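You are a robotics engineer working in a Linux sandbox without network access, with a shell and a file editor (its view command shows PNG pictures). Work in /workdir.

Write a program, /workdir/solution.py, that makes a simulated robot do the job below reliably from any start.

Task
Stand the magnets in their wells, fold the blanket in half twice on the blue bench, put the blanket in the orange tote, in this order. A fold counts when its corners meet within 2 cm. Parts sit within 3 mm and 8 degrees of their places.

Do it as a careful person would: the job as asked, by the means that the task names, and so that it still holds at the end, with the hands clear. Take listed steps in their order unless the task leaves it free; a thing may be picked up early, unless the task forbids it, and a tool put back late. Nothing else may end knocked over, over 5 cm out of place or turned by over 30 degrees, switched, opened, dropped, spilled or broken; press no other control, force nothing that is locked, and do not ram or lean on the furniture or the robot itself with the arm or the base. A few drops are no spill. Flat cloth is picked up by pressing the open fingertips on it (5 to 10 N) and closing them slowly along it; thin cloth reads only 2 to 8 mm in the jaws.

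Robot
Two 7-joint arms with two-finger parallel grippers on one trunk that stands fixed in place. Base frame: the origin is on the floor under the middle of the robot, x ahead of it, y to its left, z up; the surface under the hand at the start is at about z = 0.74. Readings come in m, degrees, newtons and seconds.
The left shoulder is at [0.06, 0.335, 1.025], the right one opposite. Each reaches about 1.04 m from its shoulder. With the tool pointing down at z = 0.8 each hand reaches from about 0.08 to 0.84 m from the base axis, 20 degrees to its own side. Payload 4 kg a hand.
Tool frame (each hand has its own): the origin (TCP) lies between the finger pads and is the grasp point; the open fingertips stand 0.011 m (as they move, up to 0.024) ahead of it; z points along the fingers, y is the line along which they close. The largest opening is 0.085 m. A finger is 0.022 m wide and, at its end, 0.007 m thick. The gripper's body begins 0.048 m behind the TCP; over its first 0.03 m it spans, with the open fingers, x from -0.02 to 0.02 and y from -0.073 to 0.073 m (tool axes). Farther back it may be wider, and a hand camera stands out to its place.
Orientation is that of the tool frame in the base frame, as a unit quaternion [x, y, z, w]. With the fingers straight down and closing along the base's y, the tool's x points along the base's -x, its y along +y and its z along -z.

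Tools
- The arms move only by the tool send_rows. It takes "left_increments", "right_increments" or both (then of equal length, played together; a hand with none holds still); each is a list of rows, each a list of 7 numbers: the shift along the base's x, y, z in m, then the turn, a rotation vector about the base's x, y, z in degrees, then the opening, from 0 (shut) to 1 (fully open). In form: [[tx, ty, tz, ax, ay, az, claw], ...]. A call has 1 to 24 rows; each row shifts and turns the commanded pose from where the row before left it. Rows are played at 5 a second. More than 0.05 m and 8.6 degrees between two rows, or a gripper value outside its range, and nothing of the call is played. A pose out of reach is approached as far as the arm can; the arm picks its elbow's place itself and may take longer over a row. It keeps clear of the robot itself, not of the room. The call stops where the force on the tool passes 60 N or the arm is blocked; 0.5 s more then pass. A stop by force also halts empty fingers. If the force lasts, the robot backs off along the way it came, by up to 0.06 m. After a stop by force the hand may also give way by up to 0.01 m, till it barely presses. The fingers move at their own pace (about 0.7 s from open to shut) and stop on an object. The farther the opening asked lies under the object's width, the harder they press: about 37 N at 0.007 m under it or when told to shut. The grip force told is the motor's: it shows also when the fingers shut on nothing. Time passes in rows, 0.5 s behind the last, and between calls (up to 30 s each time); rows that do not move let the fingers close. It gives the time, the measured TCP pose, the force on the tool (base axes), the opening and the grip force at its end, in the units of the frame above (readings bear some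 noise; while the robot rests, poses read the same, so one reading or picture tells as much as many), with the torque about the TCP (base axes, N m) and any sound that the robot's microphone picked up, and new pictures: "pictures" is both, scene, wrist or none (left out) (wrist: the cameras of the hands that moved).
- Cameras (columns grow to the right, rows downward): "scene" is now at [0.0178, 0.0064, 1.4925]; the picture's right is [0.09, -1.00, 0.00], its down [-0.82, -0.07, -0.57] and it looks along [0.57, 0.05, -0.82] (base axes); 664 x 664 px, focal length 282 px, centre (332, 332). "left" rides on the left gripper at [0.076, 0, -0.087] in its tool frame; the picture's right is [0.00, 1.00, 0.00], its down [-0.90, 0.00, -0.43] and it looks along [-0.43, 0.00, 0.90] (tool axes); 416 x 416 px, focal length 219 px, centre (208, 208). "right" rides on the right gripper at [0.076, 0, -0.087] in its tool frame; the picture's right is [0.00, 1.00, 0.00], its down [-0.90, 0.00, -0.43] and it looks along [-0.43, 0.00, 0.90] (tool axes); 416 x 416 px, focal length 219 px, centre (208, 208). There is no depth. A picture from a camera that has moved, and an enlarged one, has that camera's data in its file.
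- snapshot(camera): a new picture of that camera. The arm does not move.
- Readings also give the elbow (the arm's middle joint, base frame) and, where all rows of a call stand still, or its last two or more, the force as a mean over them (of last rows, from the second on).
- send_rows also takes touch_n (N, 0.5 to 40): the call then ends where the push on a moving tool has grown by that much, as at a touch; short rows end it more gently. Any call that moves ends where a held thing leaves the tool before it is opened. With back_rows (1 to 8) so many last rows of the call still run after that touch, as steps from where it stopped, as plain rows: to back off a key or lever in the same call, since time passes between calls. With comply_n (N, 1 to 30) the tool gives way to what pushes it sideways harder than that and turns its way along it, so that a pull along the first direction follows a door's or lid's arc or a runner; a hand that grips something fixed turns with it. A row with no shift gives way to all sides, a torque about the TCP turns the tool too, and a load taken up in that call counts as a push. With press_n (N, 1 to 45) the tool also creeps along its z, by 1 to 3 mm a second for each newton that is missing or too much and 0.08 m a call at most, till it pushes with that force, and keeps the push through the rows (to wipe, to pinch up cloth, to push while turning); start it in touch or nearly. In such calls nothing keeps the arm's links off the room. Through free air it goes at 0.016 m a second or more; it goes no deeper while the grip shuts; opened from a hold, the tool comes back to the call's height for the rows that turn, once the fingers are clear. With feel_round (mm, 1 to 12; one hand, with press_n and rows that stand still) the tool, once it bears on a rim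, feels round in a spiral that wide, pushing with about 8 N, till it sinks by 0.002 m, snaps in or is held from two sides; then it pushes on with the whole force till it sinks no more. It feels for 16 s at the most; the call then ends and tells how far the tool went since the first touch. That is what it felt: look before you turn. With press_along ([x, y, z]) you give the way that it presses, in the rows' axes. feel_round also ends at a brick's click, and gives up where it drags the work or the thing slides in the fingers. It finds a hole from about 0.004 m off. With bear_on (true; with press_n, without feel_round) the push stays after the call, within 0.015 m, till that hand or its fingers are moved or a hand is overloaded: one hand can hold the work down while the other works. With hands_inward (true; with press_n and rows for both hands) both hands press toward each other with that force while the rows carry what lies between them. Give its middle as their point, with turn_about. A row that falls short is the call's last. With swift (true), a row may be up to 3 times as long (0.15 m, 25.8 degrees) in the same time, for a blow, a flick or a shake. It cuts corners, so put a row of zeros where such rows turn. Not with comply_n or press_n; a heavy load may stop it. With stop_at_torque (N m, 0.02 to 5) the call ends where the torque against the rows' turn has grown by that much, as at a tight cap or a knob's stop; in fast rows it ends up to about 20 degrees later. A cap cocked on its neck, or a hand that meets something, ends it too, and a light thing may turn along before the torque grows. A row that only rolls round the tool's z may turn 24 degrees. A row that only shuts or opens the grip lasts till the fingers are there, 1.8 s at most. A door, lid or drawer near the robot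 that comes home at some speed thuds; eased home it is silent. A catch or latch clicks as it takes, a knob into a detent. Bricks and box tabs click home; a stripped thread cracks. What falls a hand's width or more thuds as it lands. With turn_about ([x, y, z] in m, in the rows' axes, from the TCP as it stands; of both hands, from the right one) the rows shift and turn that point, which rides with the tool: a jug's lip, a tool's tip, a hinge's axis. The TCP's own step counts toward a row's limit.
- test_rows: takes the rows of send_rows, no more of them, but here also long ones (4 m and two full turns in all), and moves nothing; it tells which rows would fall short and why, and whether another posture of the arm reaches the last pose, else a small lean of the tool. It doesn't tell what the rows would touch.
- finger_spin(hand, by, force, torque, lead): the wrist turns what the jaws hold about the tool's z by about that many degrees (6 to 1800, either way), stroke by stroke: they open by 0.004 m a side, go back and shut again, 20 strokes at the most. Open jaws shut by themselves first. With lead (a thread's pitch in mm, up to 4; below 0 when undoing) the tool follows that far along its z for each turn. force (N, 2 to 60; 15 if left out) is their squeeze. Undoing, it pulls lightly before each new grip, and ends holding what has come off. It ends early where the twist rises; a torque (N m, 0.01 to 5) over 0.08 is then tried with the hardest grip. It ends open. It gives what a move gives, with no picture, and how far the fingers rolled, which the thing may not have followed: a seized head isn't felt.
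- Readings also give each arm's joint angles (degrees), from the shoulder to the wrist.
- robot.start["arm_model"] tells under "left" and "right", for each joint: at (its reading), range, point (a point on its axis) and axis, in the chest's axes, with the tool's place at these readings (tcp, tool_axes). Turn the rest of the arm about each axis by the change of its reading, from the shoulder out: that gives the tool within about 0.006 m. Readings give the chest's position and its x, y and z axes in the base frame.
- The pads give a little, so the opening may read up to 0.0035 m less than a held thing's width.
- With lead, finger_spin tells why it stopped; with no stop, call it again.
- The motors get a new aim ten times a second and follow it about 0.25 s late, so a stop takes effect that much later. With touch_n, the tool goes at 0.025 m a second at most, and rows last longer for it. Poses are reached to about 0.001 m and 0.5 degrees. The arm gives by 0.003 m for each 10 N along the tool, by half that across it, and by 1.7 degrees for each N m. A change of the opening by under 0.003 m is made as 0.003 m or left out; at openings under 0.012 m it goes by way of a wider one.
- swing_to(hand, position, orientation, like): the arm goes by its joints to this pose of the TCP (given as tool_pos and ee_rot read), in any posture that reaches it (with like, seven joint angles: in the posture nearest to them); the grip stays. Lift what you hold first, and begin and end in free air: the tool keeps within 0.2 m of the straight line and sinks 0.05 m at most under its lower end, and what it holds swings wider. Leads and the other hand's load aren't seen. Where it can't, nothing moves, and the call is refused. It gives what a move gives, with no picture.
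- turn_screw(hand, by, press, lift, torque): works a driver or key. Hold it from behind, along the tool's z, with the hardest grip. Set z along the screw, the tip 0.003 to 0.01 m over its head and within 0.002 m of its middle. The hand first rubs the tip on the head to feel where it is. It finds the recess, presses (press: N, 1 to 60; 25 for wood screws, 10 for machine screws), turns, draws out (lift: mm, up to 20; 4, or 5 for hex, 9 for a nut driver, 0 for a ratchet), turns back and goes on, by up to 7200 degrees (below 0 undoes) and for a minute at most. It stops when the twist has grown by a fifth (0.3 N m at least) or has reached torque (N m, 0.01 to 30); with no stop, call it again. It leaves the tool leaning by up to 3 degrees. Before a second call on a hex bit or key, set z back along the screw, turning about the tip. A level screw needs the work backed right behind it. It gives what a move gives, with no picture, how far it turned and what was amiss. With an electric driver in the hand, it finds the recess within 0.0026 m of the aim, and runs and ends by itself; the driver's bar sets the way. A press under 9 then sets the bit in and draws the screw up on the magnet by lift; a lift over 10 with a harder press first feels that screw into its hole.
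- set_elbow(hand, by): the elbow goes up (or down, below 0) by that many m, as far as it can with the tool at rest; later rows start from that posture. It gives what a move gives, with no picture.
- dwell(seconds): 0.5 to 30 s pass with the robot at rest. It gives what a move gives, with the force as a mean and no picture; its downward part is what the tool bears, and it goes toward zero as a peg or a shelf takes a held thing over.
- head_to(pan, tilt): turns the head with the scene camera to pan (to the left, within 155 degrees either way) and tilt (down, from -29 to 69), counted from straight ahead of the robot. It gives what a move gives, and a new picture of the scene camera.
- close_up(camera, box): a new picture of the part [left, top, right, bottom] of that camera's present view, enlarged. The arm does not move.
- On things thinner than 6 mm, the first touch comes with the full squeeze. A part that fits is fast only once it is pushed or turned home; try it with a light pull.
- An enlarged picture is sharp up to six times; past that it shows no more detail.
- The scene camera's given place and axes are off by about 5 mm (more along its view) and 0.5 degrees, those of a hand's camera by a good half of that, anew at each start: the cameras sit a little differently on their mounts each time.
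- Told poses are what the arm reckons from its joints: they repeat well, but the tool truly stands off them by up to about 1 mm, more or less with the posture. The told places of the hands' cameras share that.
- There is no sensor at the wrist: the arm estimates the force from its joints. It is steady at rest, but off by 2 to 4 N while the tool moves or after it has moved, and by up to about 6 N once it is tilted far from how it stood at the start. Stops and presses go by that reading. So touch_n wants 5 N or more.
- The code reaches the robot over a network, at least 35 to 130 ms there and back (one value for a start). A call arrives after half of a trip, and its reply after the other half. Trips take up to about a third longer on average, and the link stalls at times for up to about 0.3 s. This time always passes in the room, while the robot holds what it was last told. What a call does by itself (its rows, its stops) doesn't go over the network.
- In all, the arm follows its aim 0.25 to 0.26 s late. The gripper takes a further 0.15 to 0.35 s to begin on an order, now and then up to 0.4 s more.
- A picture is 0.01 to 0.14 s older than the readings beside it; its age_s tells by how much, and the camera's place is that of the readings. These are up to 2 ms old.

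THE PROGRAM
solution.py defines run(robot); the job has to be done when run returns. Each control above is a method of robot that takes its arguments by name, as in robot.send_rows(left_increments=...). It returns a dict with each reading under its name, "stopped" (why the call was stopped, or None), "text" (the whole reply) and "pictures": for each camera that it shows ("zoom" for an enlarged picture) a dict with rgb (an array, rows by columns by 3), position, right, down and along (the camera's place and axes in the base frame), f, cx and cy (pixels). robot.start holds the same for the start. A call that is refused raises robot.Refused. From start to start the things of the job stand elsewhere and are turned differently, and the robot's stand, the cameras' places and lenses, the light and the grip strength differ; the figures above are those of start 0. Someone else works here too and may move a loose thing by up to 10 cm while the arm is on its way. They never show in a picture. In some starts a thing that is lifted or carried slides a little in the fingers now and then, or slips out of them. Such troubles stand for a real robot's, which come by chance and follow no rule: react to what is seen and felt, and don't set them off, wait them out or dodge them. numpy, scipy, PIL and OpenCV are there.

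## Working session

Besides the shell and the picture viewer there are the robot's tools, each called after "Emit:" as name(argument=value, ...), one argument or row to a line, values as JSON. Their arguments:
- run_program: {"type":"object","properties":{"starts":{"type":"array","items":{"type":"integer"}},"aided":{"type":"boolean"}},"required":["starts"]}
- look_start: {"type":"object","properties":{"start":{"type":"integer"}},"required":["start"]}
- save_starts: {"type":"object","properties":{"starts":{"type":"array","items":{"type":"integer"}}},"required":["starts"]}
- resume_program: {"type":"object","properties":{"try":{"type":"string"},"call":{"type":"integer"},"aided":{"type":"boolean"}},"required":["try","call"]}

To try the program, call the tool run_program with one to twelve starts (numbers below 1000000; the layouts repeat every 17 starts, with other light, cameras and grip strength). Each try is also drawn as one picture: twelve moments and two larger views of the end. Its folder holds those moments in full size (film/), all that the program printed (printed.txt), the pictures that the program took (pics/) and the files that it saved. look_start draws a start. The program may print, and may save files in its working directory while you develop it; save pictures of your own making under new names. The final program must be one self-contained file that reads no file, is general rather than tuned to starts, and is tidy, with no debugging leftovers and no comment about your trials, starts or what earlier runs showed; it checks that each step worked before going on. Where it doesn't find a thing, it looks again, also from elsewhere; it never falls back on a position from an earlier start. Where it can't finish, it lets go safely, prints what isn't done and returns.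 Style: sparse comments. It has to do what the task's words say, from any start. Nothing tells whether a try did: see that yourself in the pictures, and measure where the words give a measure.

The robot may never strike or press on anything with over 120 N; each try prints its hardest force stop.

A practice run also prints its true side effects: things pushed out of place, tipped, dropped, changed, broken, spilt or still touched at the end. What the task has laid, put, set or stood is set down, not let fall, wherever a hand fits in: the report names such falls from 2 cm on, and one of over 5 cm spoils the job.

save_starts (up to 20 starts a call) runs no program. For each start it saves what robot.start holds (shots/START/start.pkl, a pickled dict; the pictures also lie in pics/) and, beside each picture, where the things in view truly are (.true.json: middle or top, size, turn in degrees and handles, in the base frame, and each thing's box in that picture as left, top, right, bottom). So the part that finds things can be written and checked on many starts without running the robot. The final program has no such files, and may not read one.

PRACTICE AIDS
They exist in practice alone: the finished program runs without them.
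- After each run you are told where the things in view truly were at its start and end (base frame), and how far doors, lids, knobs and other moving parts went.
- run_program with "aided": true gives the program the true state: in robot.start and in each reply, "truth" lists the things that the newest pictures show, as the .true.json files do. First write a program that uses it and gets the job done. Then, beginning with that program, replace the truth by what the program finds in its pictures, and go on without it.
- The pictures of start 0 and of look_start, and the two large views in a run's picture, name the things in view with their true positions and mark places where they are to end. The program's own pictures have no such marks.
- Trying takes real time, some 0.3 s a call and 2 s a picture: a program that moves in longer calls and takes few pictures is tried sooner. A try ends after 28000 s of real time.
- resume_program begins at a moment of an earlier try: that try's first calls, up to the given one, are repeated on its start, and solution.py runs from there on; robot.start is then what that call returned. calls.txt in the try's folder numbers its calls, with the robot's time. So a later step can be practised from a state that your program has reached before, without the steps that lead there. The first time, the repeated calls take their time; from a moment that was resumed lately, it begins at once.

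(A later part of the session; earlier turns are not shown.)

```bash
cd /workdir && sed -n 1,450p dev/cloth.py
```

```text
# ---------------------------------------------------------------- the blanket: shapes

SHORT, LONG = 0.355, 0.475
SIZES = ((LONG, SHORT), (SHORT, LONG))
DIAGONAL, PACKET = math.hypot(SHORT, LONG), SHORT / 2 - 0.0035
JAWS, INSET = 0.058, 0.026
TWO_PLIES, FOUR_PLIES = 0.0014, 0.003
HEM, LET_GO = 0.03, 0.047
RIDGE, TAB = 0.02, 0.044  # cloth in the fingers when a ridge is gathered, and when a crease is rolled up


def shortfall(opening):
    """How far the open fingertips stand behind the shut ones."""
    return 0.0134 * (opening / STROKE) ** 2.7


def trail(f, sign, length, taken):
    """Stations that draw a hanging piece out flat round a frame's origin; `taken` of its length is in the fingers."""
    hang = length - taken
    path = ((-0.07, hang + 0.025), (0.07, hang - 0.055), (hang - 0.011, LET_GO + 0.02), (hang - 0.007, LET_GO))
    return [f.shifted(sign * (a - length / 2), up) for a, up in path]


def haul(edge, hang, last=0.015):
    """Stations that lower a hanging piece before the bench's edge and draw it up over that."""
    low = max(last, 0.03)
    return [edge.shifted(a, up) for a, up in ((-0.04, hang + 0.04), (-0.04, low + 0.01), (0.02, low), (hang + 0.03, last))]


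def haul_flaps(edge):
    """The same for the two free corners that hang from the diagonal."""
    return [edge.shifted(a, up) for a, up in ((0.15, 0.33), (-0.06, 0.32), (-0.06, 0.11), (0.05, 0.1), (0.29, 0.09))]


def trail_tail(f, back=0.0):
    """Points on the way of a hand that trails the hanging blanket; its lowest end comes to lie farther back by `back`."""
    return [f(-0.12, 0, 0.62), f(0.13 - back / 2, 0, 0.43 - back / 2), f(0.38 - back / 2, 0, 0.27 - back / 2)]


def midline(corners):
    """The line that best mirrors each side's two corners onto each other, and the width across."""
    left, right = corners.mean(1)
    f = line(left, right)

    def misfit(x):
        g = Frame(f(x[0]), f.az + x[1])
        return [e for a, b in corners for e in ((a + b - 2 * g.origin) @ g.ahead, (a - b) @ g.left)]

    shift, turn = optimize.least_squares(misfit, [0, 0], x_scale=[0.001, 0.2], gtol=1e-14).x
    return Frame(f(shift), f.az + turn), norm(left - right)


def crossing(f, g):
    """Where the crosswise axes of two frames meet."""
    return f(0, g.local(f.origin)[0] / -(f.left @ g.ahead))


class Outline:
    """The blanket as one picture shows it, laid onto the bench top."""
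    CELL = 0.0015

    def __init__(self, view, bench, centre, radius=0.45, z=TOP + 0.002):
        cells = grid(at(centre, z), radius, self.CELL)
        warm, green = view.sample((view.r - view.b) / (view.r + view.b), cells), view.sample(view.g / view.r, cells, 1)
        sure = ndimage.binary_opening(view.sample(view.yellow(), cells) > 0.5, iterations=2)
        cloth = (warm > 0.06) & (green > 0.73) & ndimage.binary_dilation(sure, iterations=5) & (bench.read(bench.space, cells) > -0.03)
        ring = next(iter(rings(ndimage.binary_opening(cloth, np.ones((3, 3))))), None)
        if ring is None or cv2.contourArea(ring) * self.CELL ** 2 < 0.001:
            raise Setback('the blanket is not in view')
        self.view = view
        inside = filled(ring, cloth)
        self.inside = at(cells[inside], TOP)
        shading = view.sample(ndimage.gaussian_gradient_magnitude(np.log(view.r + view.g), 0.8), cells)
        inner = ndimage.binary_erosion(inside, iterations=6)
        self.relief = (np.clip(shading / np.median(shading[inside]) - 2, 0, 4) * inner)[inside]
        self.rim = at(cells[ring[:, 1], ring[:, 0]], TOP)
        backdrop = ndimage.binary_dilation((warm < -0.04) | (green < 0.67), np.ones((3, 3)), 4)
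        self.clear = self.rim[backdrop[ring[:, 1], ring[:, 0]]]
        self.centre = self.inside.mean(0)

    def lobe(self, point, radius=0.04):
        """The share of a disc round a rim point that is cloth, and the way into the cloth."""
        near = self.inside[norm(self.inside - point) < radius]
        return len(near) * self.CELL ** 2 / (math.pi * radius ** 2), unit(near.mean(0) - point)

    def corner(self, toward):
        """The corner that stands out most that way, and the ways along its two edges if it lies flat and square."""
        index = (self.rim @ toward).argmax()
        tip = self.rim[index]
        ring = np.roll(self.rim, -index, 0)
        a, b = line(ring[30], ring[4]), line(ring[-30], ring[-4])
        if abs(a.left @ b.left) < 0.35 and self.view.shows(tip) and norm(crossing(a, b) - tip) < 0.008:
            return crossing(a, b), [a.left, b.left]
        return tip, []

    def roughness(self, a, b):
        """How uneven the cloth looks along a stretch of its rim."""
        ahead, left = line(a, b).local(self.inside)
        near = (abs(ahead) < 0.06) & (abs(left) < norm(a - b) / 2)
        return self.relief[near].mean() if near.any() else 4.0

    def edge(self, f, offsets, reach=0.04):
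        """The straight edge near a frame's crosswise axis between two offsets, and how far the rim strays from it."""
        ahead, left = f.local(self.clear)
        near = (abs(ahead) < reach) & (left > min(offsets)) & (left < max(offsets))
        if near.sum() * self.CELL < 0.03:
            raise Setback('an edge of the blanket is not where it should be')
        fit = optimize.least_squares(lambda x: x[0] + x[1] * left[near] - ahead[near], [np.median(ahead[near]), 0],
                                     x_scale=[0.001, 0.01], loss='soft_l1', f_scale=0.001, gtol=1e-14)
        return Frame(f(fit.x[0]), f.az - math.degrees(fit.x[1])), np.percentile(abs(fit.fun), 90)

    def hems(self):
        """The straight stretches of rim that may be whole edges: a blemish, the ends, and the blanket's size from there."""
        ends = cv2.approxPolyDP(self.rim[:, :2].astype(np.float32), 0.012, True)[:, 0]
        ends = np.c_[ends, np.full(len(ends), TOP)]
        for (a, b), (length, width) in itertools.product(zip(ends, np.roll(ends, 1, 0)), SIZES):
            if line(a, b).local(self.centre)[0] < 0:
                a, b = b, a
            f, lack = line(a, b), width - norm(a - b)
            if -0.025 < lack < 0.11 and length - 0.14 < f.local(self.rim)[0].max() < length + 0.06:
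                try:
                    a, b = (self.edge(Frame(p, f.az), (0.01 * s, 0.08 * s), 0.015)[0].origin for p, s in ((a, -1), (b, 1)))
                except Setback:
                    continue
                rough = max(self.roughness(a, a - 0.08 * f.left), self.roughness(b, b + 0.08 * f.left))
                blunt = max(abs(self.lobe(p)[0] - 0.25) for p in (a, b))
                f, half = line(a, b), norm(a - b) / 2
                ahead, left = f.local(self.inside)
                inner = left[abs(ahead - HEM - 0.022) < 0.004]
                side_tuck = lack > 0.02 and np.ptp(left[ahead > length / 2]) < width - 0.02
                print('hem', width, round(lack, 3), round(rough, 2), round(blunt, 3), side_tuck, float(f.az), f.origin)
                if blunt < 0.2 and len(inner) and np.ptp(inner) > 0.2:
                    yield (max(lack, 0) / 0.02 + rough / 0.3 + blunt / 0.05 + 3.5 * (width > length) + 4 * side_tuck,
                           (f(0, min(half, inner.max() + 0.01)), f(0, max(-half, inner.min() - 0.01))), length, width)

    def corners(self, az):
        """Where the four edges meet, by side (left, right) and end (ahead, behind), and how ragged the edges are."""
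        centre, _, turn = cv2.minAreaRect(self.rim[:, :2].astype(np.float32))
        edges = []
        for quarter in (0, 180, 90, -90):
            f = Frame(np.r_[centre, TOP], az + wrap(4 * (turn - az)) / 4 + quarter)
            ahead, left = f.local(self.rim)
            edges.append(self.edge(f.shifted(ahead.max()), 0.75 * np.array([left.min(), left.max()])))
        frames, strays = zip(*edges)
        return np.array([[crossing(side, end) for end in frames[:2]] for side in frames[2:]]), np.array(strays)


# ---------------------------------------------------------------- the blanket: where to work

def dangling(hand, p):
    return easiest(hand, p, tilt=45, tilts=(-20, 40 + 90 * min(p[..., 2].max() - TOP, 0.55)))


class Flap:
    """The half that the second fold turns over; its frame stands at the first crease's end and faces along the side edge.

    One hand holds that end by a rolled-up tab; the other scoops up the two loose corners.
    """

    def __init__(self, f, scooper, length=LONG / 2):
        self.f, self.length = f, length
        self.scooper, self.holder, self.sense = scooper, OTHER[scooper], -SIDE[scooper]

    def __call__(self, ahead, inward, up=0.0):
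        return self.f(ahead, self.sense * inward, up)

    def grip(self):
        """The holder's pose for rolling up the tab, and its cost."""
        q, cost = easiest(self.holder, self(-0.016, 0.012), self.f.az + 90 * self.sense, 0, (-35, 10))
        return moved(q, 0.008 * np.sign(q[..., 4:5]) * at(axes(q)[0], 0)), cost + (q[..., 4] / 25) ** 2

    def scoop(self, ahead, inward, up, tilt, roll, opening):
        """The scooper's pose with the tip of its lower finger at a place."""
        q = rolled(pose(self(ahead, inward, up), self.f.az, tilt, -50 * self.sense), roll * self.sense)
        _, y, z = axes(q)
        return moved(q, shortfall(opening) * z - self.sense * opening / 2 * y)

    def options(self, inward, ups, yaw, overhang, slack, lean=40, banks=45):
        """Both hands' choices with the side edge at some distance inward."""
        tilt = self.grip()[0][..., 4:5]
        q, cost = choices(self.holder, self(-TAB - slack, inward[0], ups[0]), self.f.az + self.sense * yaw, 0, (-40, 40), roll=45)
        return {self.holder: (q, cost + ((q[..., 4] - tilt) / 70) ** 2),
                self.scooper: choices(self.scooper, self(overhang - self.length, inward[1], ups[1]), self.f.az, 10,
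                                      (0, lean), roll=banks)}

    def carrying(self, drag, overhang=0.027):
        """The way that lifts the side edge, drags the whole piece outward, and turns the tab half over."""
        for inward, up in ((0.025 - drag / 6, 0.06), (0.05 - drag / 2, 0.1), (0.06 - drag, 0.12)):
            yield self.options((inward, inward + 0.3 * up), (up, up), 90, overhang, 0.01)
        for inward, ups, yaw in ((0.155, (0.15, 0.09), 60), (0.185, (0.155, 0.09), 10), (0.215, (0.14, 0.08), -40)):
            yield self.options((inward - drag, inward - drag), ups, yaw, overhang, 0.03)

    def landing(self, overhang=0.027, depth=0.024):
        """The way on which the side edge comes down, a sheet's width inward."""
        yield self.options((SHORT - 0.11, SHORT - 0.11), (0.12, 0.07), -90, overhang, 0.03)
        yield self.options((SHORT - 0.03, SHORT - 0.025 - depth), (0.04, 0.032), -90, overhang, 0.025, 20, 15)
        for backs, ups in (((0.009, 0.002), (0.025, 0.02)), ((0.005, 0.001), (0.013, 0.012))):
            yield self.options((SHORT - backs[0], SHORT - backs[1] - depth), ups, -90, overhang - 0.001, 0.012, 10, 0)

    def shifted(self, drag):
        return Flap(Frame(self(0, -drag), self.f.az), self.scooper, self.length)


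class Layout:
    """Chooses places and hand poses that both arms reach with ease."""

    def __init__(self, bench):
        self.bench = bench
        self.tails = {h: self.plan_tail(h) for h in HANDS}
        self.flaps = self.plan_flaps()
        self.picker, self.rough = self.plan_long_lay()
        self.scooper = HANDS[int((bench.tote.origin - bench.middle) @ bench.front.left < 0)]

    def frames(self, footprint, turns, count=400):
        """Frames in which the points (ahead, left, margin) lie on free bench."""
        spots = self.bench.spots
        every = Frame(np.repeat(spots, len(turns), 0), np.tile(turns, len(spots)))
        lack = np.max([margin - self.bench.room(every(a, s)) for a, s, margin in footprint], 0)
        fitting = np.flatnonzero(lack <= max(np.sort(lack)[10], 0))
        near = norm(every.origin[fitting, :2]) < norm(every.origin[fitting, :2]).min() + 0.2
        return every[np.random.default_rng(0).permutation(fitting[near])[:count]]

    def plan_tail(self, holder):
        """Where one hand trails the lowest end over the bench for the other."""
        taker = OTHER[holder]
        turns = self.bench.front.az + SIDE[holder] * np.arange(30, 151, 15)
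        f = self.frames([(-0.12, 0, 0.09), (0.1, 0, 0.11), (0.3, 0, 0.08)], turns)
        track = [dangling(holder, p) for p in trail_tail(f)]
        cost = sum(c + self.hazard({holder: q, taker: resting(taker, self.bench.middle)}) for q, c in track)
        for a in (0, 0.17):
            q, c = choices(taker, f(a), f.az, 10, (-20, 40))
            cost += (c + self.hazard({taker: q, holder: track[-1][0][:, None]})).min(-1)
        return f[cost.argmin()]

    def plan_flaps(self):
        """Where at the bench's edge the blanket is drawn up when it hangs from its diagonal."""
        edge = self.bench.edge(0.23)
        cramped = sum(np.maximum(0.06 - self.bench.read(self.bench.clutter, edge(0.29, s * 0.27)), 0) for s in (-1, 1))
        return edge[(self.effort(self.abreast(haul_flaps(edge), DIAGONAL - 0.07)) + 60 * cramped).argmin()]

    def sheets(self, length, width):
        """Frames that face away from the robot, with room for the flat blanket."""
        turns = self.bench.front.az + np.arange(-120, 121, 7.5)
        turns = turns[abs(wrap(turns - heading(self.bench.middle) / 2)) < 70]
        return self.frames([(a * length / 2, s * width / 2, 0.02) for s in (1, 0, -1) for a in (1.1, 0.3, -0.3, -1)], turns, 250)

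    def plan_long_lay(self):
        """The hand that takes a flap, and where to lay the blanket so that the short edge on its side is within reach."""
        f = self.sheets(SHORT, LONG)
        laying = self.effort(self.abreast(trail(f, -1, SHORT, 0.04), LONG - 0.06, 60))
        plans = []
        for h in HANDS:
            side = Frame(f(0, SIDE[h] * (LONG / 2 - HEM)), f.az)
            cost = laying + 2 * np.minimum(*(self.astride(side.turned(turn), SHORT)[1] for turn in (90, -90)))
            plans.append((cost.min(), h, f[cost.argmin()]))
        print('rough', [(round(float(c), 1), h, float(f.az)) for c, h, f in plans])
        return min(plans, key=lambda plan: plan[0])[1:]

    def lays(self, length, width, taken):
        """The ways to draw the blanket out by an edge: forth or back, the stations, where it comes to lie, and a cost."""
        front, f = self.bench.edge(width / 2 + 0.02), self.sheets(length, width)
        ways = [(sign, trail(f, sign, length, taken), f, 2) for sign in (1, -1)]
        ways.append((1, haul(front, length - taken, LET_GO), front.shifted(0.03 + length / 2), 0))
        for sign, stations, f, bias in ways:
            folding = np.min([self.astride(f.turned(turn), SHORT)[1] for turn in ((0,) if length > width else (90, -90))], 0)
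            yield sign, stations, f, bias + 2 * folding + self.bench.crowding(f.box(length, width))

    def plan_short_lay(self, span):
        """The stations and the place for the blanket when it hangs from a short edge."""
        plans = []
        for _, stations, f, cost in self.lays(LONG, SHORT, 0.04):
            cost = cost + self.effort(self.abreast(stations, span, 60))
            best = cost.argmin()
            plans.append((cost[best], [g[best] for g in stations], f[best]))
        print('short', [round(float(plan[0]), 1) for plan in plans])
        return min(plans, key=lambda plan: plan[0])[1:]

    def plan_spread(self, ends, length, width):
        """For drawing the blanket out by a hem: the cost, the grips, the stations, and where it comes to lie."""
        hem, span = line(*ends).shifted(HEM), norm(ends[0] - ends[1])
        plans = []
        for sign, stations, f, cost in self.lays(length, width, HEM + RIDGE):
            start = hem.turned(90 + 90 * sign)
            grips, pinching = self.astride(start, span)
            cost = cost + 2 * pinching + self.effort(self.track(start, grips, stations))
            best = cost.argmin()
            plans.append((cost[best], grips, [g[best] for g in stations], f[best].box(length + 0.06, width + 0.06)))
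        print('spreading', [round(float(plan[0]), 1) for plan in plans])
        return min(plans, key=lambda plan: plan[0])

    def hazard(self, poses):
        """A cost for hands that come near each other or the things on the bench."""
        low = sum(np.maximum(0.01 - self.bench.headroom(balls(h, poses[h])[..., 1:8, :], RADII[1:8]), 0) for h in HANDS)
        gap = clearance(poses)
        return (np.maximum(0.06 - gap, 0) / 0.04) ** 2 + (np.maximum(0.015 - gap, 0) / 0.004) ** 2 + (low / 0.01) ** 2

    def pair(self, options):
        """The best of both hands' choices taken together, and its cost."""
        (a, left), (b, right) = (options[h] for h in HANDS)
        cost = left[..., :, None] + right[..., None, :] + self.hazard({'left': a[..., :, None, :], 'right': b[..., None, :, :]})
        cost = cost.reshape(left.shape[:-1] + (-1,))
        i, j = np.divmod(cost.argmin(-1), right.shape[-1])
        return {'left': pick(a, i), 'right': pick(b, j)}, cost.min(-1)

    def effort(self, track):
        """A quick estimate of a track's cost."""
        return sum(sum(c.min(-1) for _, c in options.values())
                   + np.minimum(self.hazard({h: pick(q, c.argmin(-1)) for h, (q, c) in options.items()}), 1)
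                   for options in track)

    def astride(self, f, width):
        """The best poses for pinching the two ends of a crease, and their cost."""
        turns, leans = np.repeat([-90, 90], 7), np.tile(np.arange(-20, 41, 10), 2)
        q = {h: pose(f(0, SIDE[h] * (width / 2 - INSET))[..., None, :], f.az[..., None] + turns, leans) for h in HANDS}
        return self.pair({h: (q[h], strain(h, q[h]) + ((leans - 5) / 60) ** 2) for h in HANDS})

    def abreast(self, stations, width, turn=30):
        """Both hands' choices at each station, side by side and turned toward each other."""
        for g in stations:
            up = g.origin[..., 2].max() - TOP
            yield {h: choices(h, g(0, SIDE[h] * width / 2), g.az - SIDE[h] * turn, 100 * up - 15, (-40, 55 + 90 * up), 45)
                   for h in HANDS}

    def track(self, start, grips, stations):
        """Both hands' choices on the way that lifts a pinched line and takes it through the stations."""
        width = norm(grips['left'][:3] - grips['right'][:3])
        first = stations[0]
        lift = [Frame(at(start.origin + s * (first.origin - start.origin), TOP + r * (first.origin[..., 2] - TOP + 0.02)),
                      start.az + s * wrap(first.az - start.az)) for s, r in ((0.05, 0.5), (0.2, 1), (0.6, 1))]
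        for g in lift + stations:
            up = g.origin[..., 2].max() - TOP
            options = {h: choices(h, g(0, SIDE[h] * width / 2), q[3] + g.az - start.az, q[4], (-20, 40 + 100 * up),
                                  roll=45 if up < 0.035 else 60) for h, q in grips.items()}
            yield {h: (q, cost + ((q[..., 4] - grips[h][4]) / 50) ** 2) for h, (q, cost) in options.items()}

    def plan_drag(self, flap):
        """How far to drag the piece toward the tote before the flap is turned over, and the cost."""
        drags = np.arange(0, 0.31, 0.03)
        costs = [drag + sum(c.min(-1) for options in (*list(flap.carrying(drag))[2::3], *flap.shifted(drag).landing())
                            for _, c in options.values())
                 + (np.maximum(0.06 - self.bench.room(flap(-LONG / 4, SHORT / 2 - drag)), 0) / 0.015) ** 2 for drag in drags]
        return drags[np.argmin(costs, 0)], np.min(costs, 0)

    def plan_storing(self, hand, crease, bed):
        """A cost, the grip on the packet's crease, and the way over the tote's rim; both frames face the way that it is drawn."""
        def best(poses, costs):
            poses = poses.reshape(-1, 6)
            costs = costs.ravel() + self.hazard({hand: poses, OTHER[hand]: resting(OTHER[hand], self.bench.middle)})
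            return poses[costs.argmin()], costs.min()

        plans = []
        for turn in (90, -90):
            grip, cost = best(*choices(hand, crease(-0.016), crease.az + turn, 0, (-20, 35)))
            track = [best(*choices(hand, f(ahead, 0, up), f.az + turn, grip[4], (-20, 40), roll=30)) for f, ahead, up in (
                (crease, -0.044, 0.04), (crease, -0.035, 0.085), (bed, -0.14, 0.085), (bed, -0.05, 0.085),
                (bed, 0.035, 0.07), (bed, 0.054, 0.035), (bed, 0.057, 0.015))]
            grip[5] = -2 * axes(grip)[1] @ crease.ahead
            plans.append((cost + sum(c for _, c in track) / 2, hand, grip, [q for q, _ in track]))
        print('storing', hand, [(plan[0], plan[2][3:]) for plan in plans])
        return min(plans, key=lambda plan: plan[0])

    def plan_half(self, start):
        """The stations that draw the first fold up over the bench's edge, and where the piece comes to lie."""
        edge, plans = self.bench.edge(SHORT / 2 + 0.02), []
        for margin in np.arange(0.03, 0.2, 0.03):
            stations, f = haul(edge, LONG / 2 - RIDGE + margin - 0.03), edge.shifted(margin + LONG / 4)
            flap = Flap(Frame(f(LONG / 4, SIDE[self.scooper] * SHORT / 2), f.az), self.scooper)
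            parts = (self.effort(self.track(start, self.astride(start, SHORT)[0], stations)), norm(edge.origin - start.origin), 3 * margin,
                     self.bench.crowding(f.box(LONG / 2, SHORT)), 2 * flap.grip()[1], self.plan_drag(flap)[1],
                     (np.maximum(0.15 - self.bench.tote.outside(flap(-0.17, 0)), 0) / 0.01) ** 2,
                     sum(2 * strain(self.scooper, flap.scoop(a, 0, 0.015, 10, 10, 0.04)) for a in (-0.1, -0.22)))
            cost = sum(parts)
            best = cost.argmin()
            plans.append((cost[best], [g[best] for g in stations], f[best], [round(float(np.broadcast_to(p, cost.shape)[best]), 1) for p in parts]))
        print('half', min(plans, key=lambda plan: plan[0])[3])
        return min(plans, key=lambda plan: plan[0])[1:3]


# ---------------------------------------------------------------- the blanket: handling

class Blanket:
    def __init__(self, arms, bench, bed):
        self.arms, self.bench, self.layout = arms, bench, Layout(bench)
        self.bed = bed
        self.drawn, self.free_corner = np.zeros(3), None
        self.expect(bench.heap)

    def place(self):
        """The middle of the tote's large compartment."""
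        return self.bench.tote.shifted(self.bed, FLOOR)

    def expect(self, centre, size=0.4):
        """Notes where to look for the blanket next."""
        self.whereabouts = Frame(at(centre, TOP), self.bench.front.az).box(size, size)

    def check_hold(self, *hands):
        if not all(self.arms.holds(h) for h in hands or HANDS):
            raise Setback('the blanket slipped out')

    def gather(self, poses, wide, narrow=0.012, above=0.04, drift=np.zeros(3), force=8):
        """Presses the open fingertips on the cloth and draws them together along it; the hands go by drift meanwhile."""
        arms = self.arms
        for h in poses:
            arms.claw[h] = wide / STROKE
        arms.glide({h: [moved(q, (up + 0.00018 * abs(q[4])) * UP) for up in (above, 0.006 - shortfall(wide))]
                    for h, q in poses.items()})
        count = round((wide - narrow) / 0.006)
        widths = np.linspace(wide, narrow, count + 1)
        shifts = drift / count - 0.6 * np.diff(shortfall(widths))[:, None] * UP
        press = dict(press_n=force, press_along=[0, 0, -1])
        for _ in range(3):
            arms.play({h: [[0] * 6 + [wide / STROKE]] * 4 for h in poses}, **press)
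            if all(arms.now[h + '_ft_force'][2] > 5 for h in poses):
                break
        arms.play({h: np.c_[shifts, np.zeros((count, 3)), widths[1:] / STROKE] for h in poses}, **press)
        for h in poses:
            arms.claw[h] = narrow / STROKE
        print('pinch', [(arms.gap(h), arms.now[h + '_ft_force'][2]) for h in poses])

    def lift(self, *hands, least=TWO_PLIES):
        """Shuts the fingers and, if they pinch enough, lifts that off the bench; tells whether it came along."""
        self.arms.claw.update(dict.fromkeys(hands, 0))
        self.drawn = np.zeros(3)
        for rows, gap in (([[0, 0, 0.002, 0, 0, 0, 0]] + [[0] * 7] * 4, least), ([[0, 0, 0.012, 0, 0, 0, 0]] * 2, TWO_PLIES)):
            self.arms.play({h: rows for h in hands})
            print('lifted', [(self.arms.gap(h), self.arms.now[h + '_grasp_force']) for h in hands])
            if min(map(self.arms.gap, hands)) < gap:
                return False
        return True

    def pinch(self, hand, q, opening):
        self.gather({hand: q}, opening)
        return self.lift(hand)

    def beside(self, hand, q, cost):
        """The best of a hand's choices, with the other hand where it is."""
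        cost = cost + self.layout.hazard({hand: q, OTHER[hand]: self.arms.pose(OTHER[hand])})
        return q.reshape(-1, 6)[cost.argmin()]

    def carry(self, station, width, turn=30):
        """Lifts both hands a little and brings them side by side."""
        goals = self.layout.pair(next(self.layout.abreast([station], width, turn)))[0]
        self.arms.glide({h: [in_reach(h, moved(self.arms.pose(h), 0.08 * UP)), goals[h]] for h in HANDS})
        self.check_hold()

    def follow(self, track):
        """Lets the hanging piece come to rest, and lays it down through the last three stations."""
        track = [self.layout.pair(options)[0] for options in track]
```

```bash
cd /workdir && sed -n 451,900p dev/cloth.py
```

```text
        for part, step, rest in ((track[:-3], 0.04, 3), (track[-3:], 0.028, 0)):
            self.arms.glide({h: [p[h] for p in part] for h in HANDS}, step=step, rest=rest)
            print('follow', [self.arms.gap(h) for h in HANDS])
            self.check_hold()

    def sweep_off(self, hands, ahead, opening=0.026, rise=0.0):
        """Opens the fingers and brushes the gathered cloth down ahead of them."""
        arms = self.arms
        arms.grip(hands, opening)
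        steps = ((0.006 + rise) * UP + ahead / 3, (0.008 + rise) * UP + ahead, 0.08 * UP + ahead)
        arms.glide({h: [in_reach(h, moved(arms.pose(h), d)) for d in steps] for h in hands}, step=0.02, close=True)

    def span(self):
        return norm(self.arms.tip('left') - self.arms.tip('right'))

    def stretch(self, most):
        """Draws the hands apart until the cloth is taut; gives the span."""
        arms = self.arms
        along = unit(arms.tip('left') - arms.tip('right'))
        for _ in range(3):
            more = max(most - self.span(), 0.004) / 2 * along
            reply = arms.glide({h: [moved(arms.pose(h), SIDE[h] * more)] for h in HANDS}, step=0.01, ease=False, touch_n=7)
            if not reply['stopped'] or np.subtract(reply['right_ft_force'], reply['left_ft_force']) @ along > 4:
                break
        print('stretch', self.span())
        self.check_hold()
        return self.span()

    def let_go(self):
        self.arms.grip(HANDS, 0.078)
        self.arms.rise(*HANDS, z=TOP + 0.1)

    def put_down(self):
        """Sets whatever is held aloft down on the free bench, and opens the hands."""
        arms, f = self.arms, self.layout.flaps.shifted(0.25)
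        holders = [h for h in HANDS if arms.holds(h)]
        if any(arms.tip(h)[2] > TOP + 0.1 for h in holders):
            self.expect(f.origin, 0.5)
            with contextlib.suppress(Setback):
                if len(holders) == 2:
                    for up in (0.4, 0.06):
                        self.carry(f.shifted(0, up), min(self.span(), 0.3))
                else:
                    hand, = holders
                    arms.withdraw(OTHER[hand])
                    arms.go(hand, *(dangling(hand, at(p, TOP + up))[0]
                                    for p, up in ((arms.tip(hand), 0.55), (f.origin, 0.55), (f.origin, 0.06))))
        self.let_go()

    # From the heap to the flat sheet

    def take_any(self, outline, extra):
        """Pinches the heap at its most pointed end, or a folded piece at its free corners."""
        rim = outline.rim[::8]
        lobes = [outline.lobe(p) for p in rim]
        spots = rim + (0.03 + 1.5 * extra) * np.array([inward for _, inward in lobes])
        hand = nearer(outline.centre)
        q, cost = easiest(hand, spots, swing=30)
        cost += 3 * np.array([share for share, _ in lobes]) - 2 * norm(rim - outline.centre)
        cost += (self.bench.read(self.bench.space, q) < 0.04) + 3 * (abs(self.bench.tote.outside(q)) < 0.05)
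        if self.free_corner is not None:
            cost += 10 * apart(rim, self.free_corner)
            self.free_corner = None
        self.arms.reach({hand: in_reach(hand, moved(q[cost.argmin()], 0.12 * UP))})
        if not self.pinch(hand, q[cost.argmin()], JAWS + extra):
            raise Setback('could not pick up the blanket')
        return hand

    def peek(self, hand, f, length, width):
        """The outline in a part of the bench, as the free hand sees it."""
        self.arms.claw[hand] = 1.0
        self.arms.rise(hand, z=TOP + 0.1)
        view = self.arms.view_from(hand, self.beside(hand, *sightings(hand, f.box(length, width))))
        return Outline(view, self.bench, f.origin, 0.3)

    def end_grip(self, hand, point, az, swing):
        """A pose with the low edges of the fingertips astride a point, facing along a line either way."""
        q = self.beside(hand, *choices(hand, np.tile(point, (2, 1)), az + np.array([0, 180]), 10, (-20, 40), swing))
        return moved(q, 0.011 * np.sign(q[4]) * at(axes(q)[0], 0))

    def take_tail(self, holder):
        """Lets the blanket hang, trails its lowest end over the bench, and pinches that with the other hand."""
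        arms, taker, f = self.arms, OTHER[holder], self.layout.tails[holder]
        back, extra, trailed = 0, 0, False
        for _ in range(4):
            if not trailed:
                arms.withdraw(taker)
                top, *rest = (dangling(holder, p)[0] for p in trail_tail(f, back))
                arms.go(holder, in_reach(holder, dangling(holder, at(arms.tip(holder), top[2]))[0]), top, rest=3)
                self.expect(f(0.1), 0.5)
                self.check_hold(holder)
                arms.go(holder, *rest, step=0.035)
            self.check_hold(holder)
            outline = self.peek(taker, f.shifted(0.08), 0.36, 0.22)
            tip, edges = outline.corner(-f.ahead)
            inward = unit(sum(edges)) if edges else outline.lobe(tip)[1]
            q = self.end_grip(taker, tip + (0.031 + extra) * inward, heading(inward), 30)
            print('tail', f.local(tip), heading(inward) - f.az, bool(edges), strain(taker, q), q[3:])
            trailed = strain(taker, q) < 2
            if not trailed:
                back = np.clip(back + f.local(tip)[0] - 0.08, 0, 0.24)
            elif self.pinch(taker, q, 0.044 + extra):
                return
            else:
                extra += 0.008
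        raise Setback('could not pinch the trailing end')

    def holds_diagonal(self):
        self.carry(self.layout.flaps.shifted(0.22, 0.22), min(self.span(), 0.42))
        return self.stretch(DIAGONAL) > DIAGONAL - 0.105

    def take_flap(self):
        """Lays the two free corners on the bench and changes one hand over to one; tells whether that worked."""
        arms, f, picker = self.arms, self.layout.flaps, self.layout.picker
        self.follow(self.layout.abreast(haul_flaps(f), self.span() - 0.02))
        self.expect(f(0.2), 0.5)
        arms.grip([picker], STROKE)
        kept = at(arms.tip(OTHER[picker]), TOP)
        for extra in (0, 0.004, 0.008):
            outline = self.peek(picker, Frame(f(0.12, SIDE[picker] * 0.04), f.az), 0.26, 0.36)
            corners = [outline.corner(way(f.az + 180 - SIDE[picker] * turn)) for turn in (30, 15, 45, 0, -25)]
            print('flap', [(np.round(f.local(tip), 3), bool(edges), round(apart(tip, kept), 3)) for tip, edges in corners])
            corners = [(tip, edges) for tip, edges in corners if edges and f.local(tip)[0] < 0.2]
            if not corners:
                break
            tip, edges = max(corners, key=lambda corner: apart(corner[0], kept))
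            across, along = sorted(edges, key=lambda edge: edge @ (kept - tip))
            q = self.end_grip(picker, tip + (HEM + extra) * across + (INSET + extra) * along, heading(along), 15)
            if strain(picker, q) < 3 and self.pinch(picker, q, 0.044 + extra):
                return True
        return False

    def shed_flap(self):
        """Lifts the new corner steeply over the old one, so that the other flap slides off the edge between them."""
        high = self.layout.picker
        low = OTHER[high]
        foot, length = self.arms.tip(low), self.span() + 0.02
        out = unit(at(self.arms.tip(high) - foot, 0))
        goals, cost = self.layout.pair({low: choices(low, foot, heading(out), 35, (0, 50), 90),
                                        high: choices(high, foot + length * (0.35 * out + 0.94 * UP), None, 40, (0, 70), 45)})
        print('shed', cost, goals)
        with contextlib.suppress(Setback):
            self.arms.glide({low: [self.arms.pose(low), goals[low]], high: [moved(self.arms.pose(high), 0.06 * UP), goals[high]]}, rest=2)
        print('follow', [self.arms.gap(h) for h in HANDS])

    def holds_edge(self):
        self.shed_flap()
        self.carry(self.layout.rough.shifted(0, 0.4), min(self.span(), SHORT - 0.11), 60)
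        return SHORT - 0.115 < self.stretch(LONG - 0.025) < LONG - 0.032

    def lay_down(self, stations, whereabouts):
        """Lets go of the edge that was drawn through some stations."""
        self.drawn = unit(at(stations[-1].origin - stations[0].origin, 0))
        self.whereabouts = whereabouts
        self.let_go()

    def lay_by_edge(self):
        span, f = self.span() - 0.012, self.layout.rough
        if span > SHORT - 0.03:
            middle = Frame(f(0, SIDE[self.layout.picker] * (LONG - 0.1 - span) / 2), f.az)
            stations, size = trail(middle, -1, SHORT, 0.04), (SHORT, LONG)
        else:
            (stations, f), size = self.layout.plan_short_lay(span), (LONG, SHORT)
        self.follow(self.layout.abreast(stations, span, 60))
        self.lay_down(stations, f.box(*np.add(size, 0.06)))

    def lay_roughly(self, holder):
        """Goes hand over hand by the lowest end to two opposite corners, then to an edge, and lays the blanket down."""
        for _ in range(10):
            try:
                self.take_tail(holder)
                holder = OTHER[holder]
                if self.holds_diagonal():
                    holder = self.layout.picker
                    if self.take_flap() and self.holds_edge():
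                        return self.lay_by_edge()
            except Setback as setback:
                print('SETBACK', setback, self.arms.now['time'])
                if not any(map(self.arms.holds, HANDS)):
                    raise
            holder = holder if self.arms.holds(holder) else OTHER[holder]
        raise Setback('could not get hold of an edge')

    def spread(self, grips, stations, whereabouts):
        """Takes the blanket by an edge and draws it out flat."""
        self.arms.reach({h: moved(q, 0.07 * UP) for h, q in grips.items()})
        self.gather(grips, 0.044)
        self.take_along(stations)
        self.lay_down(stations, whereabouts)

    def find(self):
        """The outline of the whole blanket."""
        for size in (0.5, 0.6, 0.6):
            try:
                outline = self.inspect(self.whereabouts)
            except Setback:
                self.expect(survey_bench(self.arms, self.bench.tote).heap, size)
                continue
            centre, sides, turn = cv2.minAreaRect(outline.rim[:, :2].astype(np.float32))
            hidden = (~outline.view.unscreened(outline.rim)).mean()
            print('found', hidden, sides)
            self.whereabouts = Frame(np.r_[centre, TOP], turn).box(*(np.array(sides) + 0.06 + 0.3 * hidden))
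            if hidden < 0.1 + 2 * (size - 0.5):
                return outline
        raise Setback('got no clear view of the blanket')

    def flat_corners(self, outline):
        """The corners, those of the surer end first, if the blanket lies flat; else None.

        The end that trailed last is sure. The other may then be tucked in, for it drops open when it hangs.
        """
        _, sides, turn = cv2.minAreaRect(outline.rim[:, :2].astype(np.float32))
        f = Frame(np.tile(outline.centre, (2, 1)), turn + 90 * (sides[0] < sides[1]) + np.array([0, 180]))
        if abs(np.sort(sides) - (SHORT, LONG)).max() > 0.065:
            return None
        corners, strays = outline.corners(f.az[self.layout.astride(f, SHORT)[1].argmin()])
        trailed = abs(f.ahead[0] @ self.drawn) > 0.8
        doubts = corners[0] @ self.drawn if trailed else [outline.roughness(*corners[:, end]) for end in (0, 1)]
        corners = corners[:, np.argsort(doubts)]
        lengths, widths = norm(corners[:, 0] - corners[:, 1]) - LONG, norm(corners[0] - corners[1]) - SHORT
        blunt = norm(outline.rim - corners[..., None, :]).min(-1) * outline.view.unscreened(corners)
        print('size', 1000 * lengths, 1000 * widths, 1000 * strays, 1000 * blunt.ravel(), [outline.roughness(*corners[:, end]) for end in (0, 1)], corners[..., :2].ravel())
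        if (lengths.max() > 0.015 or lengths.min() < (-0.065 if trailed else -0.012) or (abs(widths) > (0.012, 0.025)).any()
                or blunt[:, 0].max() > 0.009 or strays[2:].max() > 0.005):
            return None
        corners[:, 1] = corners[:, 0] + LONG * unit(corners[:, 1] - corners[:, 0])
        return corners

    def spreads(self, outline):
        """Plans for drawing the blanket out again, best first; not by the edge that was held last, which may hide a tuck."""
        plans = [(blemish, self.layout.plan_spread(ends, *size)) for blemish, ends, *size in outline.hems()
                 if line(*ends).ahead @ self.drawn > -0.7]
        return [plan[1:] for _, plan in sorted(plans, key=lambda p: p[0] + p[1][0] / 15) if plan[0] < 40]

    def unfold(self, afresh):
        """Works on the blanket, by how it looks, until it lies flat; gives its corners."""
        spreads = failures = 0
        for round_ in range(20):
            try:
                outline = self.find()
                with contextlib.suppress(Setback):
                    corners = self.flat_corners(outline)
                    if corners is not None and round_ >= afresh:
                        return corners
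                plans = self.spreads(outline) if spreads < 5 else []
                if len(plans) > failures // 2:
                    spreads += 1
                    self.spread(*plans[failures // 2])
                    print('STAGE spread', self.arms.now['time'])
                else:
                    spreads = 0
                    self.lay_roughly(self.take_any(outline, 0.008 * (failures % 3)))
                    print('STAGE rough', self.arms.now['time'])
                failures = 0
            except Setback as setback:
                print('SETBACK', setback, self.arms.now['time'])
                failures += 1
                self.put_down()
        raise Setback('could not lay the blanket flat')

    # Folding

    def inspect(self, points, z=TOP + 0.002):
        return Outline(self.arms.overlook(points), self.bench, points.mean(0), z=z)

    def measure(self, f, length, width, z=TOP + 0.002):
        """The corners of the piece, which must lie flat and be of the given size."""
        self.whereabouts = f.box(length + 0.08, width + 0.08)
        self.free_corner = f(-length / 2, -SIDE[self.layout.scooper] * width / 2)
        corners, strays = self.inspect(self.whereabouts, z).corners(f.az)
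        lengths, widths = norm(corners[:, 0] - corners[:, 1]) - length, norm(corners[0] - corners[1]) - width
        print('size', 1000 * lengths, 1000 * widths, 1000 * strays, corners[..., :2].ravel())
        if max(abs(lengths).max(), abs(widths).max()) > 0.03:
            raise Setback('the blanket does not lie as it should')
        return corners

    def refine(self, corners):
        """Corrects each side's corners by how the hand over that side sees the surer end."""
        f, width = midline(corners)
        options = {h: choices(h, q[:3] + 0.2 * UP, q[3], q[4], (-20, 40)) for h, q in self.layout.astride(f, width)[0].items()}
        reply = self.arms.reach(self.layout.pair(options)[0], 'wrist')
        for h, side in zip(HANDS, corners):
            with contextlib.suppress(Setback):
                outline = Outline(self.arms.look(h, reply), self.bench, f.origin, 0.35)
                shift = outline.edge(Frame(side[0], f.az), -SIDE[h] * np.array([0.02, 0.11]), 0.015)[0].origin - side[0]
                print('refine', h, round(1000 * shift @ f.ahead, 1))
                side += shift

    def take_along(self, stations):
        """Lifts the pinched line, so that the plies hang together, and lays them down through the stations."""
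        grips = {h: self.arms.pose(h) for h in HANDS}
        if not self.lift(*HANDS):
            raise Setback('could not pinch the crease')
        self.follow(self.layout.track(line(*(at(grips[h][:3], TOP) for h in HANDS)), grips, stations))

    def fold_once(self, corners):
        """Folds the long way, by the crease; gives the place of the folded piece."""
        with contextlib.suppress(Setback):
            self.refine(corners)
        f, width = midline(corners)
        grips = self.layout.astride(f, width)[0]
        stations, half = self.layout.plan_half(f)
        if max(apart(self.arms.tip(h), grips[h][:3]) for h in HANDS) > 0.05:
            self.arms.reach({h: moved(q, 0.07 * UP) for h, q in grips.items()})
        self.gather(grips, 0.042)
        self.take_along(stations)
        self.sweep_off(HANDS, 0.03 * half.ahead)
        return half

    def take_half(self, flap, least):
        """Rolls up the crease's end with one hand, and slides the other along the raised side edge to the loose corners."""
        arms, holder, scooper = self.arms, flap.holder, flap.scooper
        grip = flap.grip()[0]
        low, raised, eased, out = (pose(flap(*p), *grip[3:]) for p in (
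            (-0.06, 0.018, 0.06), (-0.095, 0.03, 0.1), (-0.065, 0.02, 0.075), (-0.052, 0.012, 0.035)))
        above, beside, entry, under = (flap.scoop(-0.105, *p, 12, 40, 0.06) for p in (
            (-0.08, 0.13), (-0.035, 0.036), (-0.025, 0.016), (0.036, 0.014)))
        arms.reach({holder: moved(grip, 0.07 * UP), scooper: above})
        self.gather({holder: grip}, 0.056, drift=-0.026 * flap.f.ahead)
        if not self.lift(holder, least=least):
            raise Setback('could not roll up the crease')
        arms.glide({holder: [low, raised], scooper: [above, above]}, step=0.02, openings={scooper: 0.06})
        arms.go(scooper, beside, entry, step=0.03, close=True)
        if arms.go(scooper, under, step=0.012, close=True, touch_n=10)['stopped']:
            raise Setback('the finger did not get under the edge')
        along = dict(step=0.012, ease=False, close=True)
        arms.glide({holder: [eased], scooper: [flap.scoop(-0.15, 0.028, 0.016, 10, 25, 0.045)]}, openings={scooper: 0.045}, **along)
        end = (0.022 - flap.length, 0.022, 0.014, 5, 0)
        arms.glide({holder: [out], scooper: [flap.scoop(*end, 0.025)]}, openings={scooper: 0.025}, **along)
        arms.go(scooper, flap.scoop(*end, 0), step=0.005, ease=False, openings={scooper: 0}, close=True)
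        view = arms.look(holder, arms.go(holder, moved(raised, -0.02 * flap.f.ahead), step=0.03, pictures='wrist', close=True))
        print('pinch', arms.gap(holder), arms.gap(scooper), arms.tip(scooper))
        if min(map(arms.gap, HANDS)) < TWO_PLIES:
            raise Setback('did not get both corners')
        return self.held_corner(view, scooper)

    def held_corner(self, view, hand):
        """How far the held corner stands out behind the fingers' middle, and how deep it lies between them."""
        x, _, z = axes(self.arms.pose(hand))
        behind, deep = np.mgrid[0.013:0.07:0.001, 0:0.05:0.001]
        cloth = view.sample(view.yellow(), self.arms.tip(hand) - behind[..., None] * x - deep[..., None] * z) > 0.5
        print('cloth', cloth.sum(0), cloth.sum(1))
        if cloth.sum() < 20:
            return 0.01, 0.024
        return 0.0125 + 0.001 * cloth[:, 3:15].sum(0).max(), 0.001 * cloth.sum(1).max()

    def smooth_tab(self, flap):
        self.sweep_off([flap.holder], 0.06 * flap.f.ahead, 0.009, -0.007)

    def drop_half(self, flap):
        """Lays the side edge back where it was."""
        arms = self.arms
        arms.grip([flap.scooper], 0.04)
        arms.go(flap.scooper, *(moved(arms.pose(flap.scooper), flap(0, -0.06, up) - flap.f.origin) for up in (0.03, 0.14)), close=True)
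        if arms.holds(flap.holder):
            arms.go(flap.holder, pose(flap(-TAB, 0.012, 0.014), *arms.pose(flap.holder)[3:]), step=0.02)
            self.smooth_tab(flap)
        arms.rise(flap.holder)

    def through(self, track, **options):
        track = [self.layout.pair(choice)[0] for choice in track]
        reply = self.arms.glide({h: [p[h] for p in track] for h in HANDS}, close=True, **options)
        print('follow', [self.arms.gap(h) for h in HANDS])
        self.check_hold()
        return reply

    def turn_over(self, flap, overhang, depth):
        """Carries the side edge across and sets it on the other, as the hands' cameras show that; gives the packet's place."""
        arms, drag = self.arms, self.layout.plan_drag(flap)[0]
        self.whereabouts = Frame(flap(-LONG / 4, SHORT / 2 - drag / 2), flap.f.az).box(0.35, 0.45 + drag)
        reply = self.through(flap.carrying(drag, overhang), step=0.025, pictures='wrist')
        inward = flap.sense * flap.f.left
        far, near = (Outline(arms.look(h, reply), self.bench, flap(-0.1, SHORT - drag), 0.25).corner(inward + s * flap.f.ahead)[0]
                     for h, s in ((flap.holder, 1), (flap.scooper, -1)))
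        print('found', far, near, norm(far - near) - flap.length, drag, overhang, depth)
        if abs(norm(far - near) - flap.length) > 0.02:
            raise Setback('lost sight of the lower corners')
        flap = Flap(Frame(far, heading(far - near)), flap.scooper, norm(far - near)).shifted(SHORT)
        self.through(flap.landing(overhang, depth), step=0.02)
        self.smooth_tab(flap)
        arms.go(flap.scooper, moved(arms.pose(flap.scooper), 0.028 * inward), step=0.005, openings={flap.scooper: 0.06}, close=True)
        arms.rise(*HANDS, z=TOP + 0.12)
        return Frame(flap(-flap.length / 2, 0.75 * SHORT), flap.f.az)

    def fold_again(self, half):
        """Turns the half on the tote's side over onto the other; gives the packet's place."""
        for least in (FOUR_PLIES, TWO_PLIES, TWO_PLIES):
            far, near = self.measure(half, LONG / 2, SHORT)[HANDS.index(self.layout.scooper)]
            flap = Flap(Frame(far, heading(far - near)), self.layout.scooper, norm(far - near))
            try:
                hold = self.take_half(flap, least)
            except Setback as setback:
                print('SETBACK', setback, self.arms.now['time'])
                self.drop_half(flap)
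            else:
                return self.turn_over(flap, *hold)
        raise Setback('could not take up the side edge')

    def check_packet(self, f, z=TOP + 0.002):
        """The corners of the twice folded blanket, which must meet."""
        corners = self.measure(f, LONG / 2, PACKET, z)
        return corners

    def take_packet(self, packet):
        """Rolls up the middle of the last crease; gives the hand, its way into the tote, and the way that the packet is drawn."""
        arms, side = self.arms, self.layout.scooper
        for least in (FOUR_PLIES, FOUR_PLIES, TWO_PLIES):
            far, near = self.check_packet(packet)[HANDS.index(side)]
            crease, bed = (f.turned(90 * SIDE[side]) for f in (Frame((far + near) / 2, heading(far - near)), self.place()))
            _, hand, grip, track = min((self.layout.plan_storing(h, crease, bed) for h in HANDS), key=lambda plan: plan[0])
            arms.reach({hand: moved(grip, 0.07 * UP)})
            self.gather({hand: grip}, 0.06, 0.016, drift=-0.024 * crease.ahead)
            if self.lift(hand, least=least):
                return hand, track, bed.ahead
            self.sweep_off([hand], 0.04 * crease.ahead, 0.03)
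        raise Setback('could not pick up the folded blanket')

    def put_away(self, packet):
        """Draws the packet by its crease over the tote's rim."""
        self.bench.tote = survey_tote(self.arms, self.bench.tote)[0]
        hand, track, ahead = self.take_packet(packet)
        self.whereabouts = Frame((packet.origin + self.bench.tote.origin) / 2, packet.az).box(0.4, 0.55)
        self.arms.go(hand, *track, step=0.02)
        print('follow', [self.arms.gap(h) for h in HANDS])
        self.check_hold(hand)
        self.sweep_off([hand], 0.024 * ahead, 0.03)
        self.check_packet(self.place(), TOP + FLOOR + 0.002)

    def fold_and_store(self):
        """Folds the blanket and lays it in the tote, starting over when a step fails."""
        for attempt in range(5):
            corners = self.unfold(attempt > 0)
            print('STAGE flat', self.arms.now['time'])
            try:
                half = self.fold_once(corners)
                print('STAGE half', self.arms.now['time'])
                packet = self.fold_again(half)
                print('STAGE quarter', self.arms.now['time'])
                self.put_away(packet)
                print('STAGE done', self.arms.now['time'])
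                return
            except Setback as setback:
                print('SETBACK', setback, self.arms.now['time'])
                self.put_down()
        raise Setback('the folds did not come out right')
```

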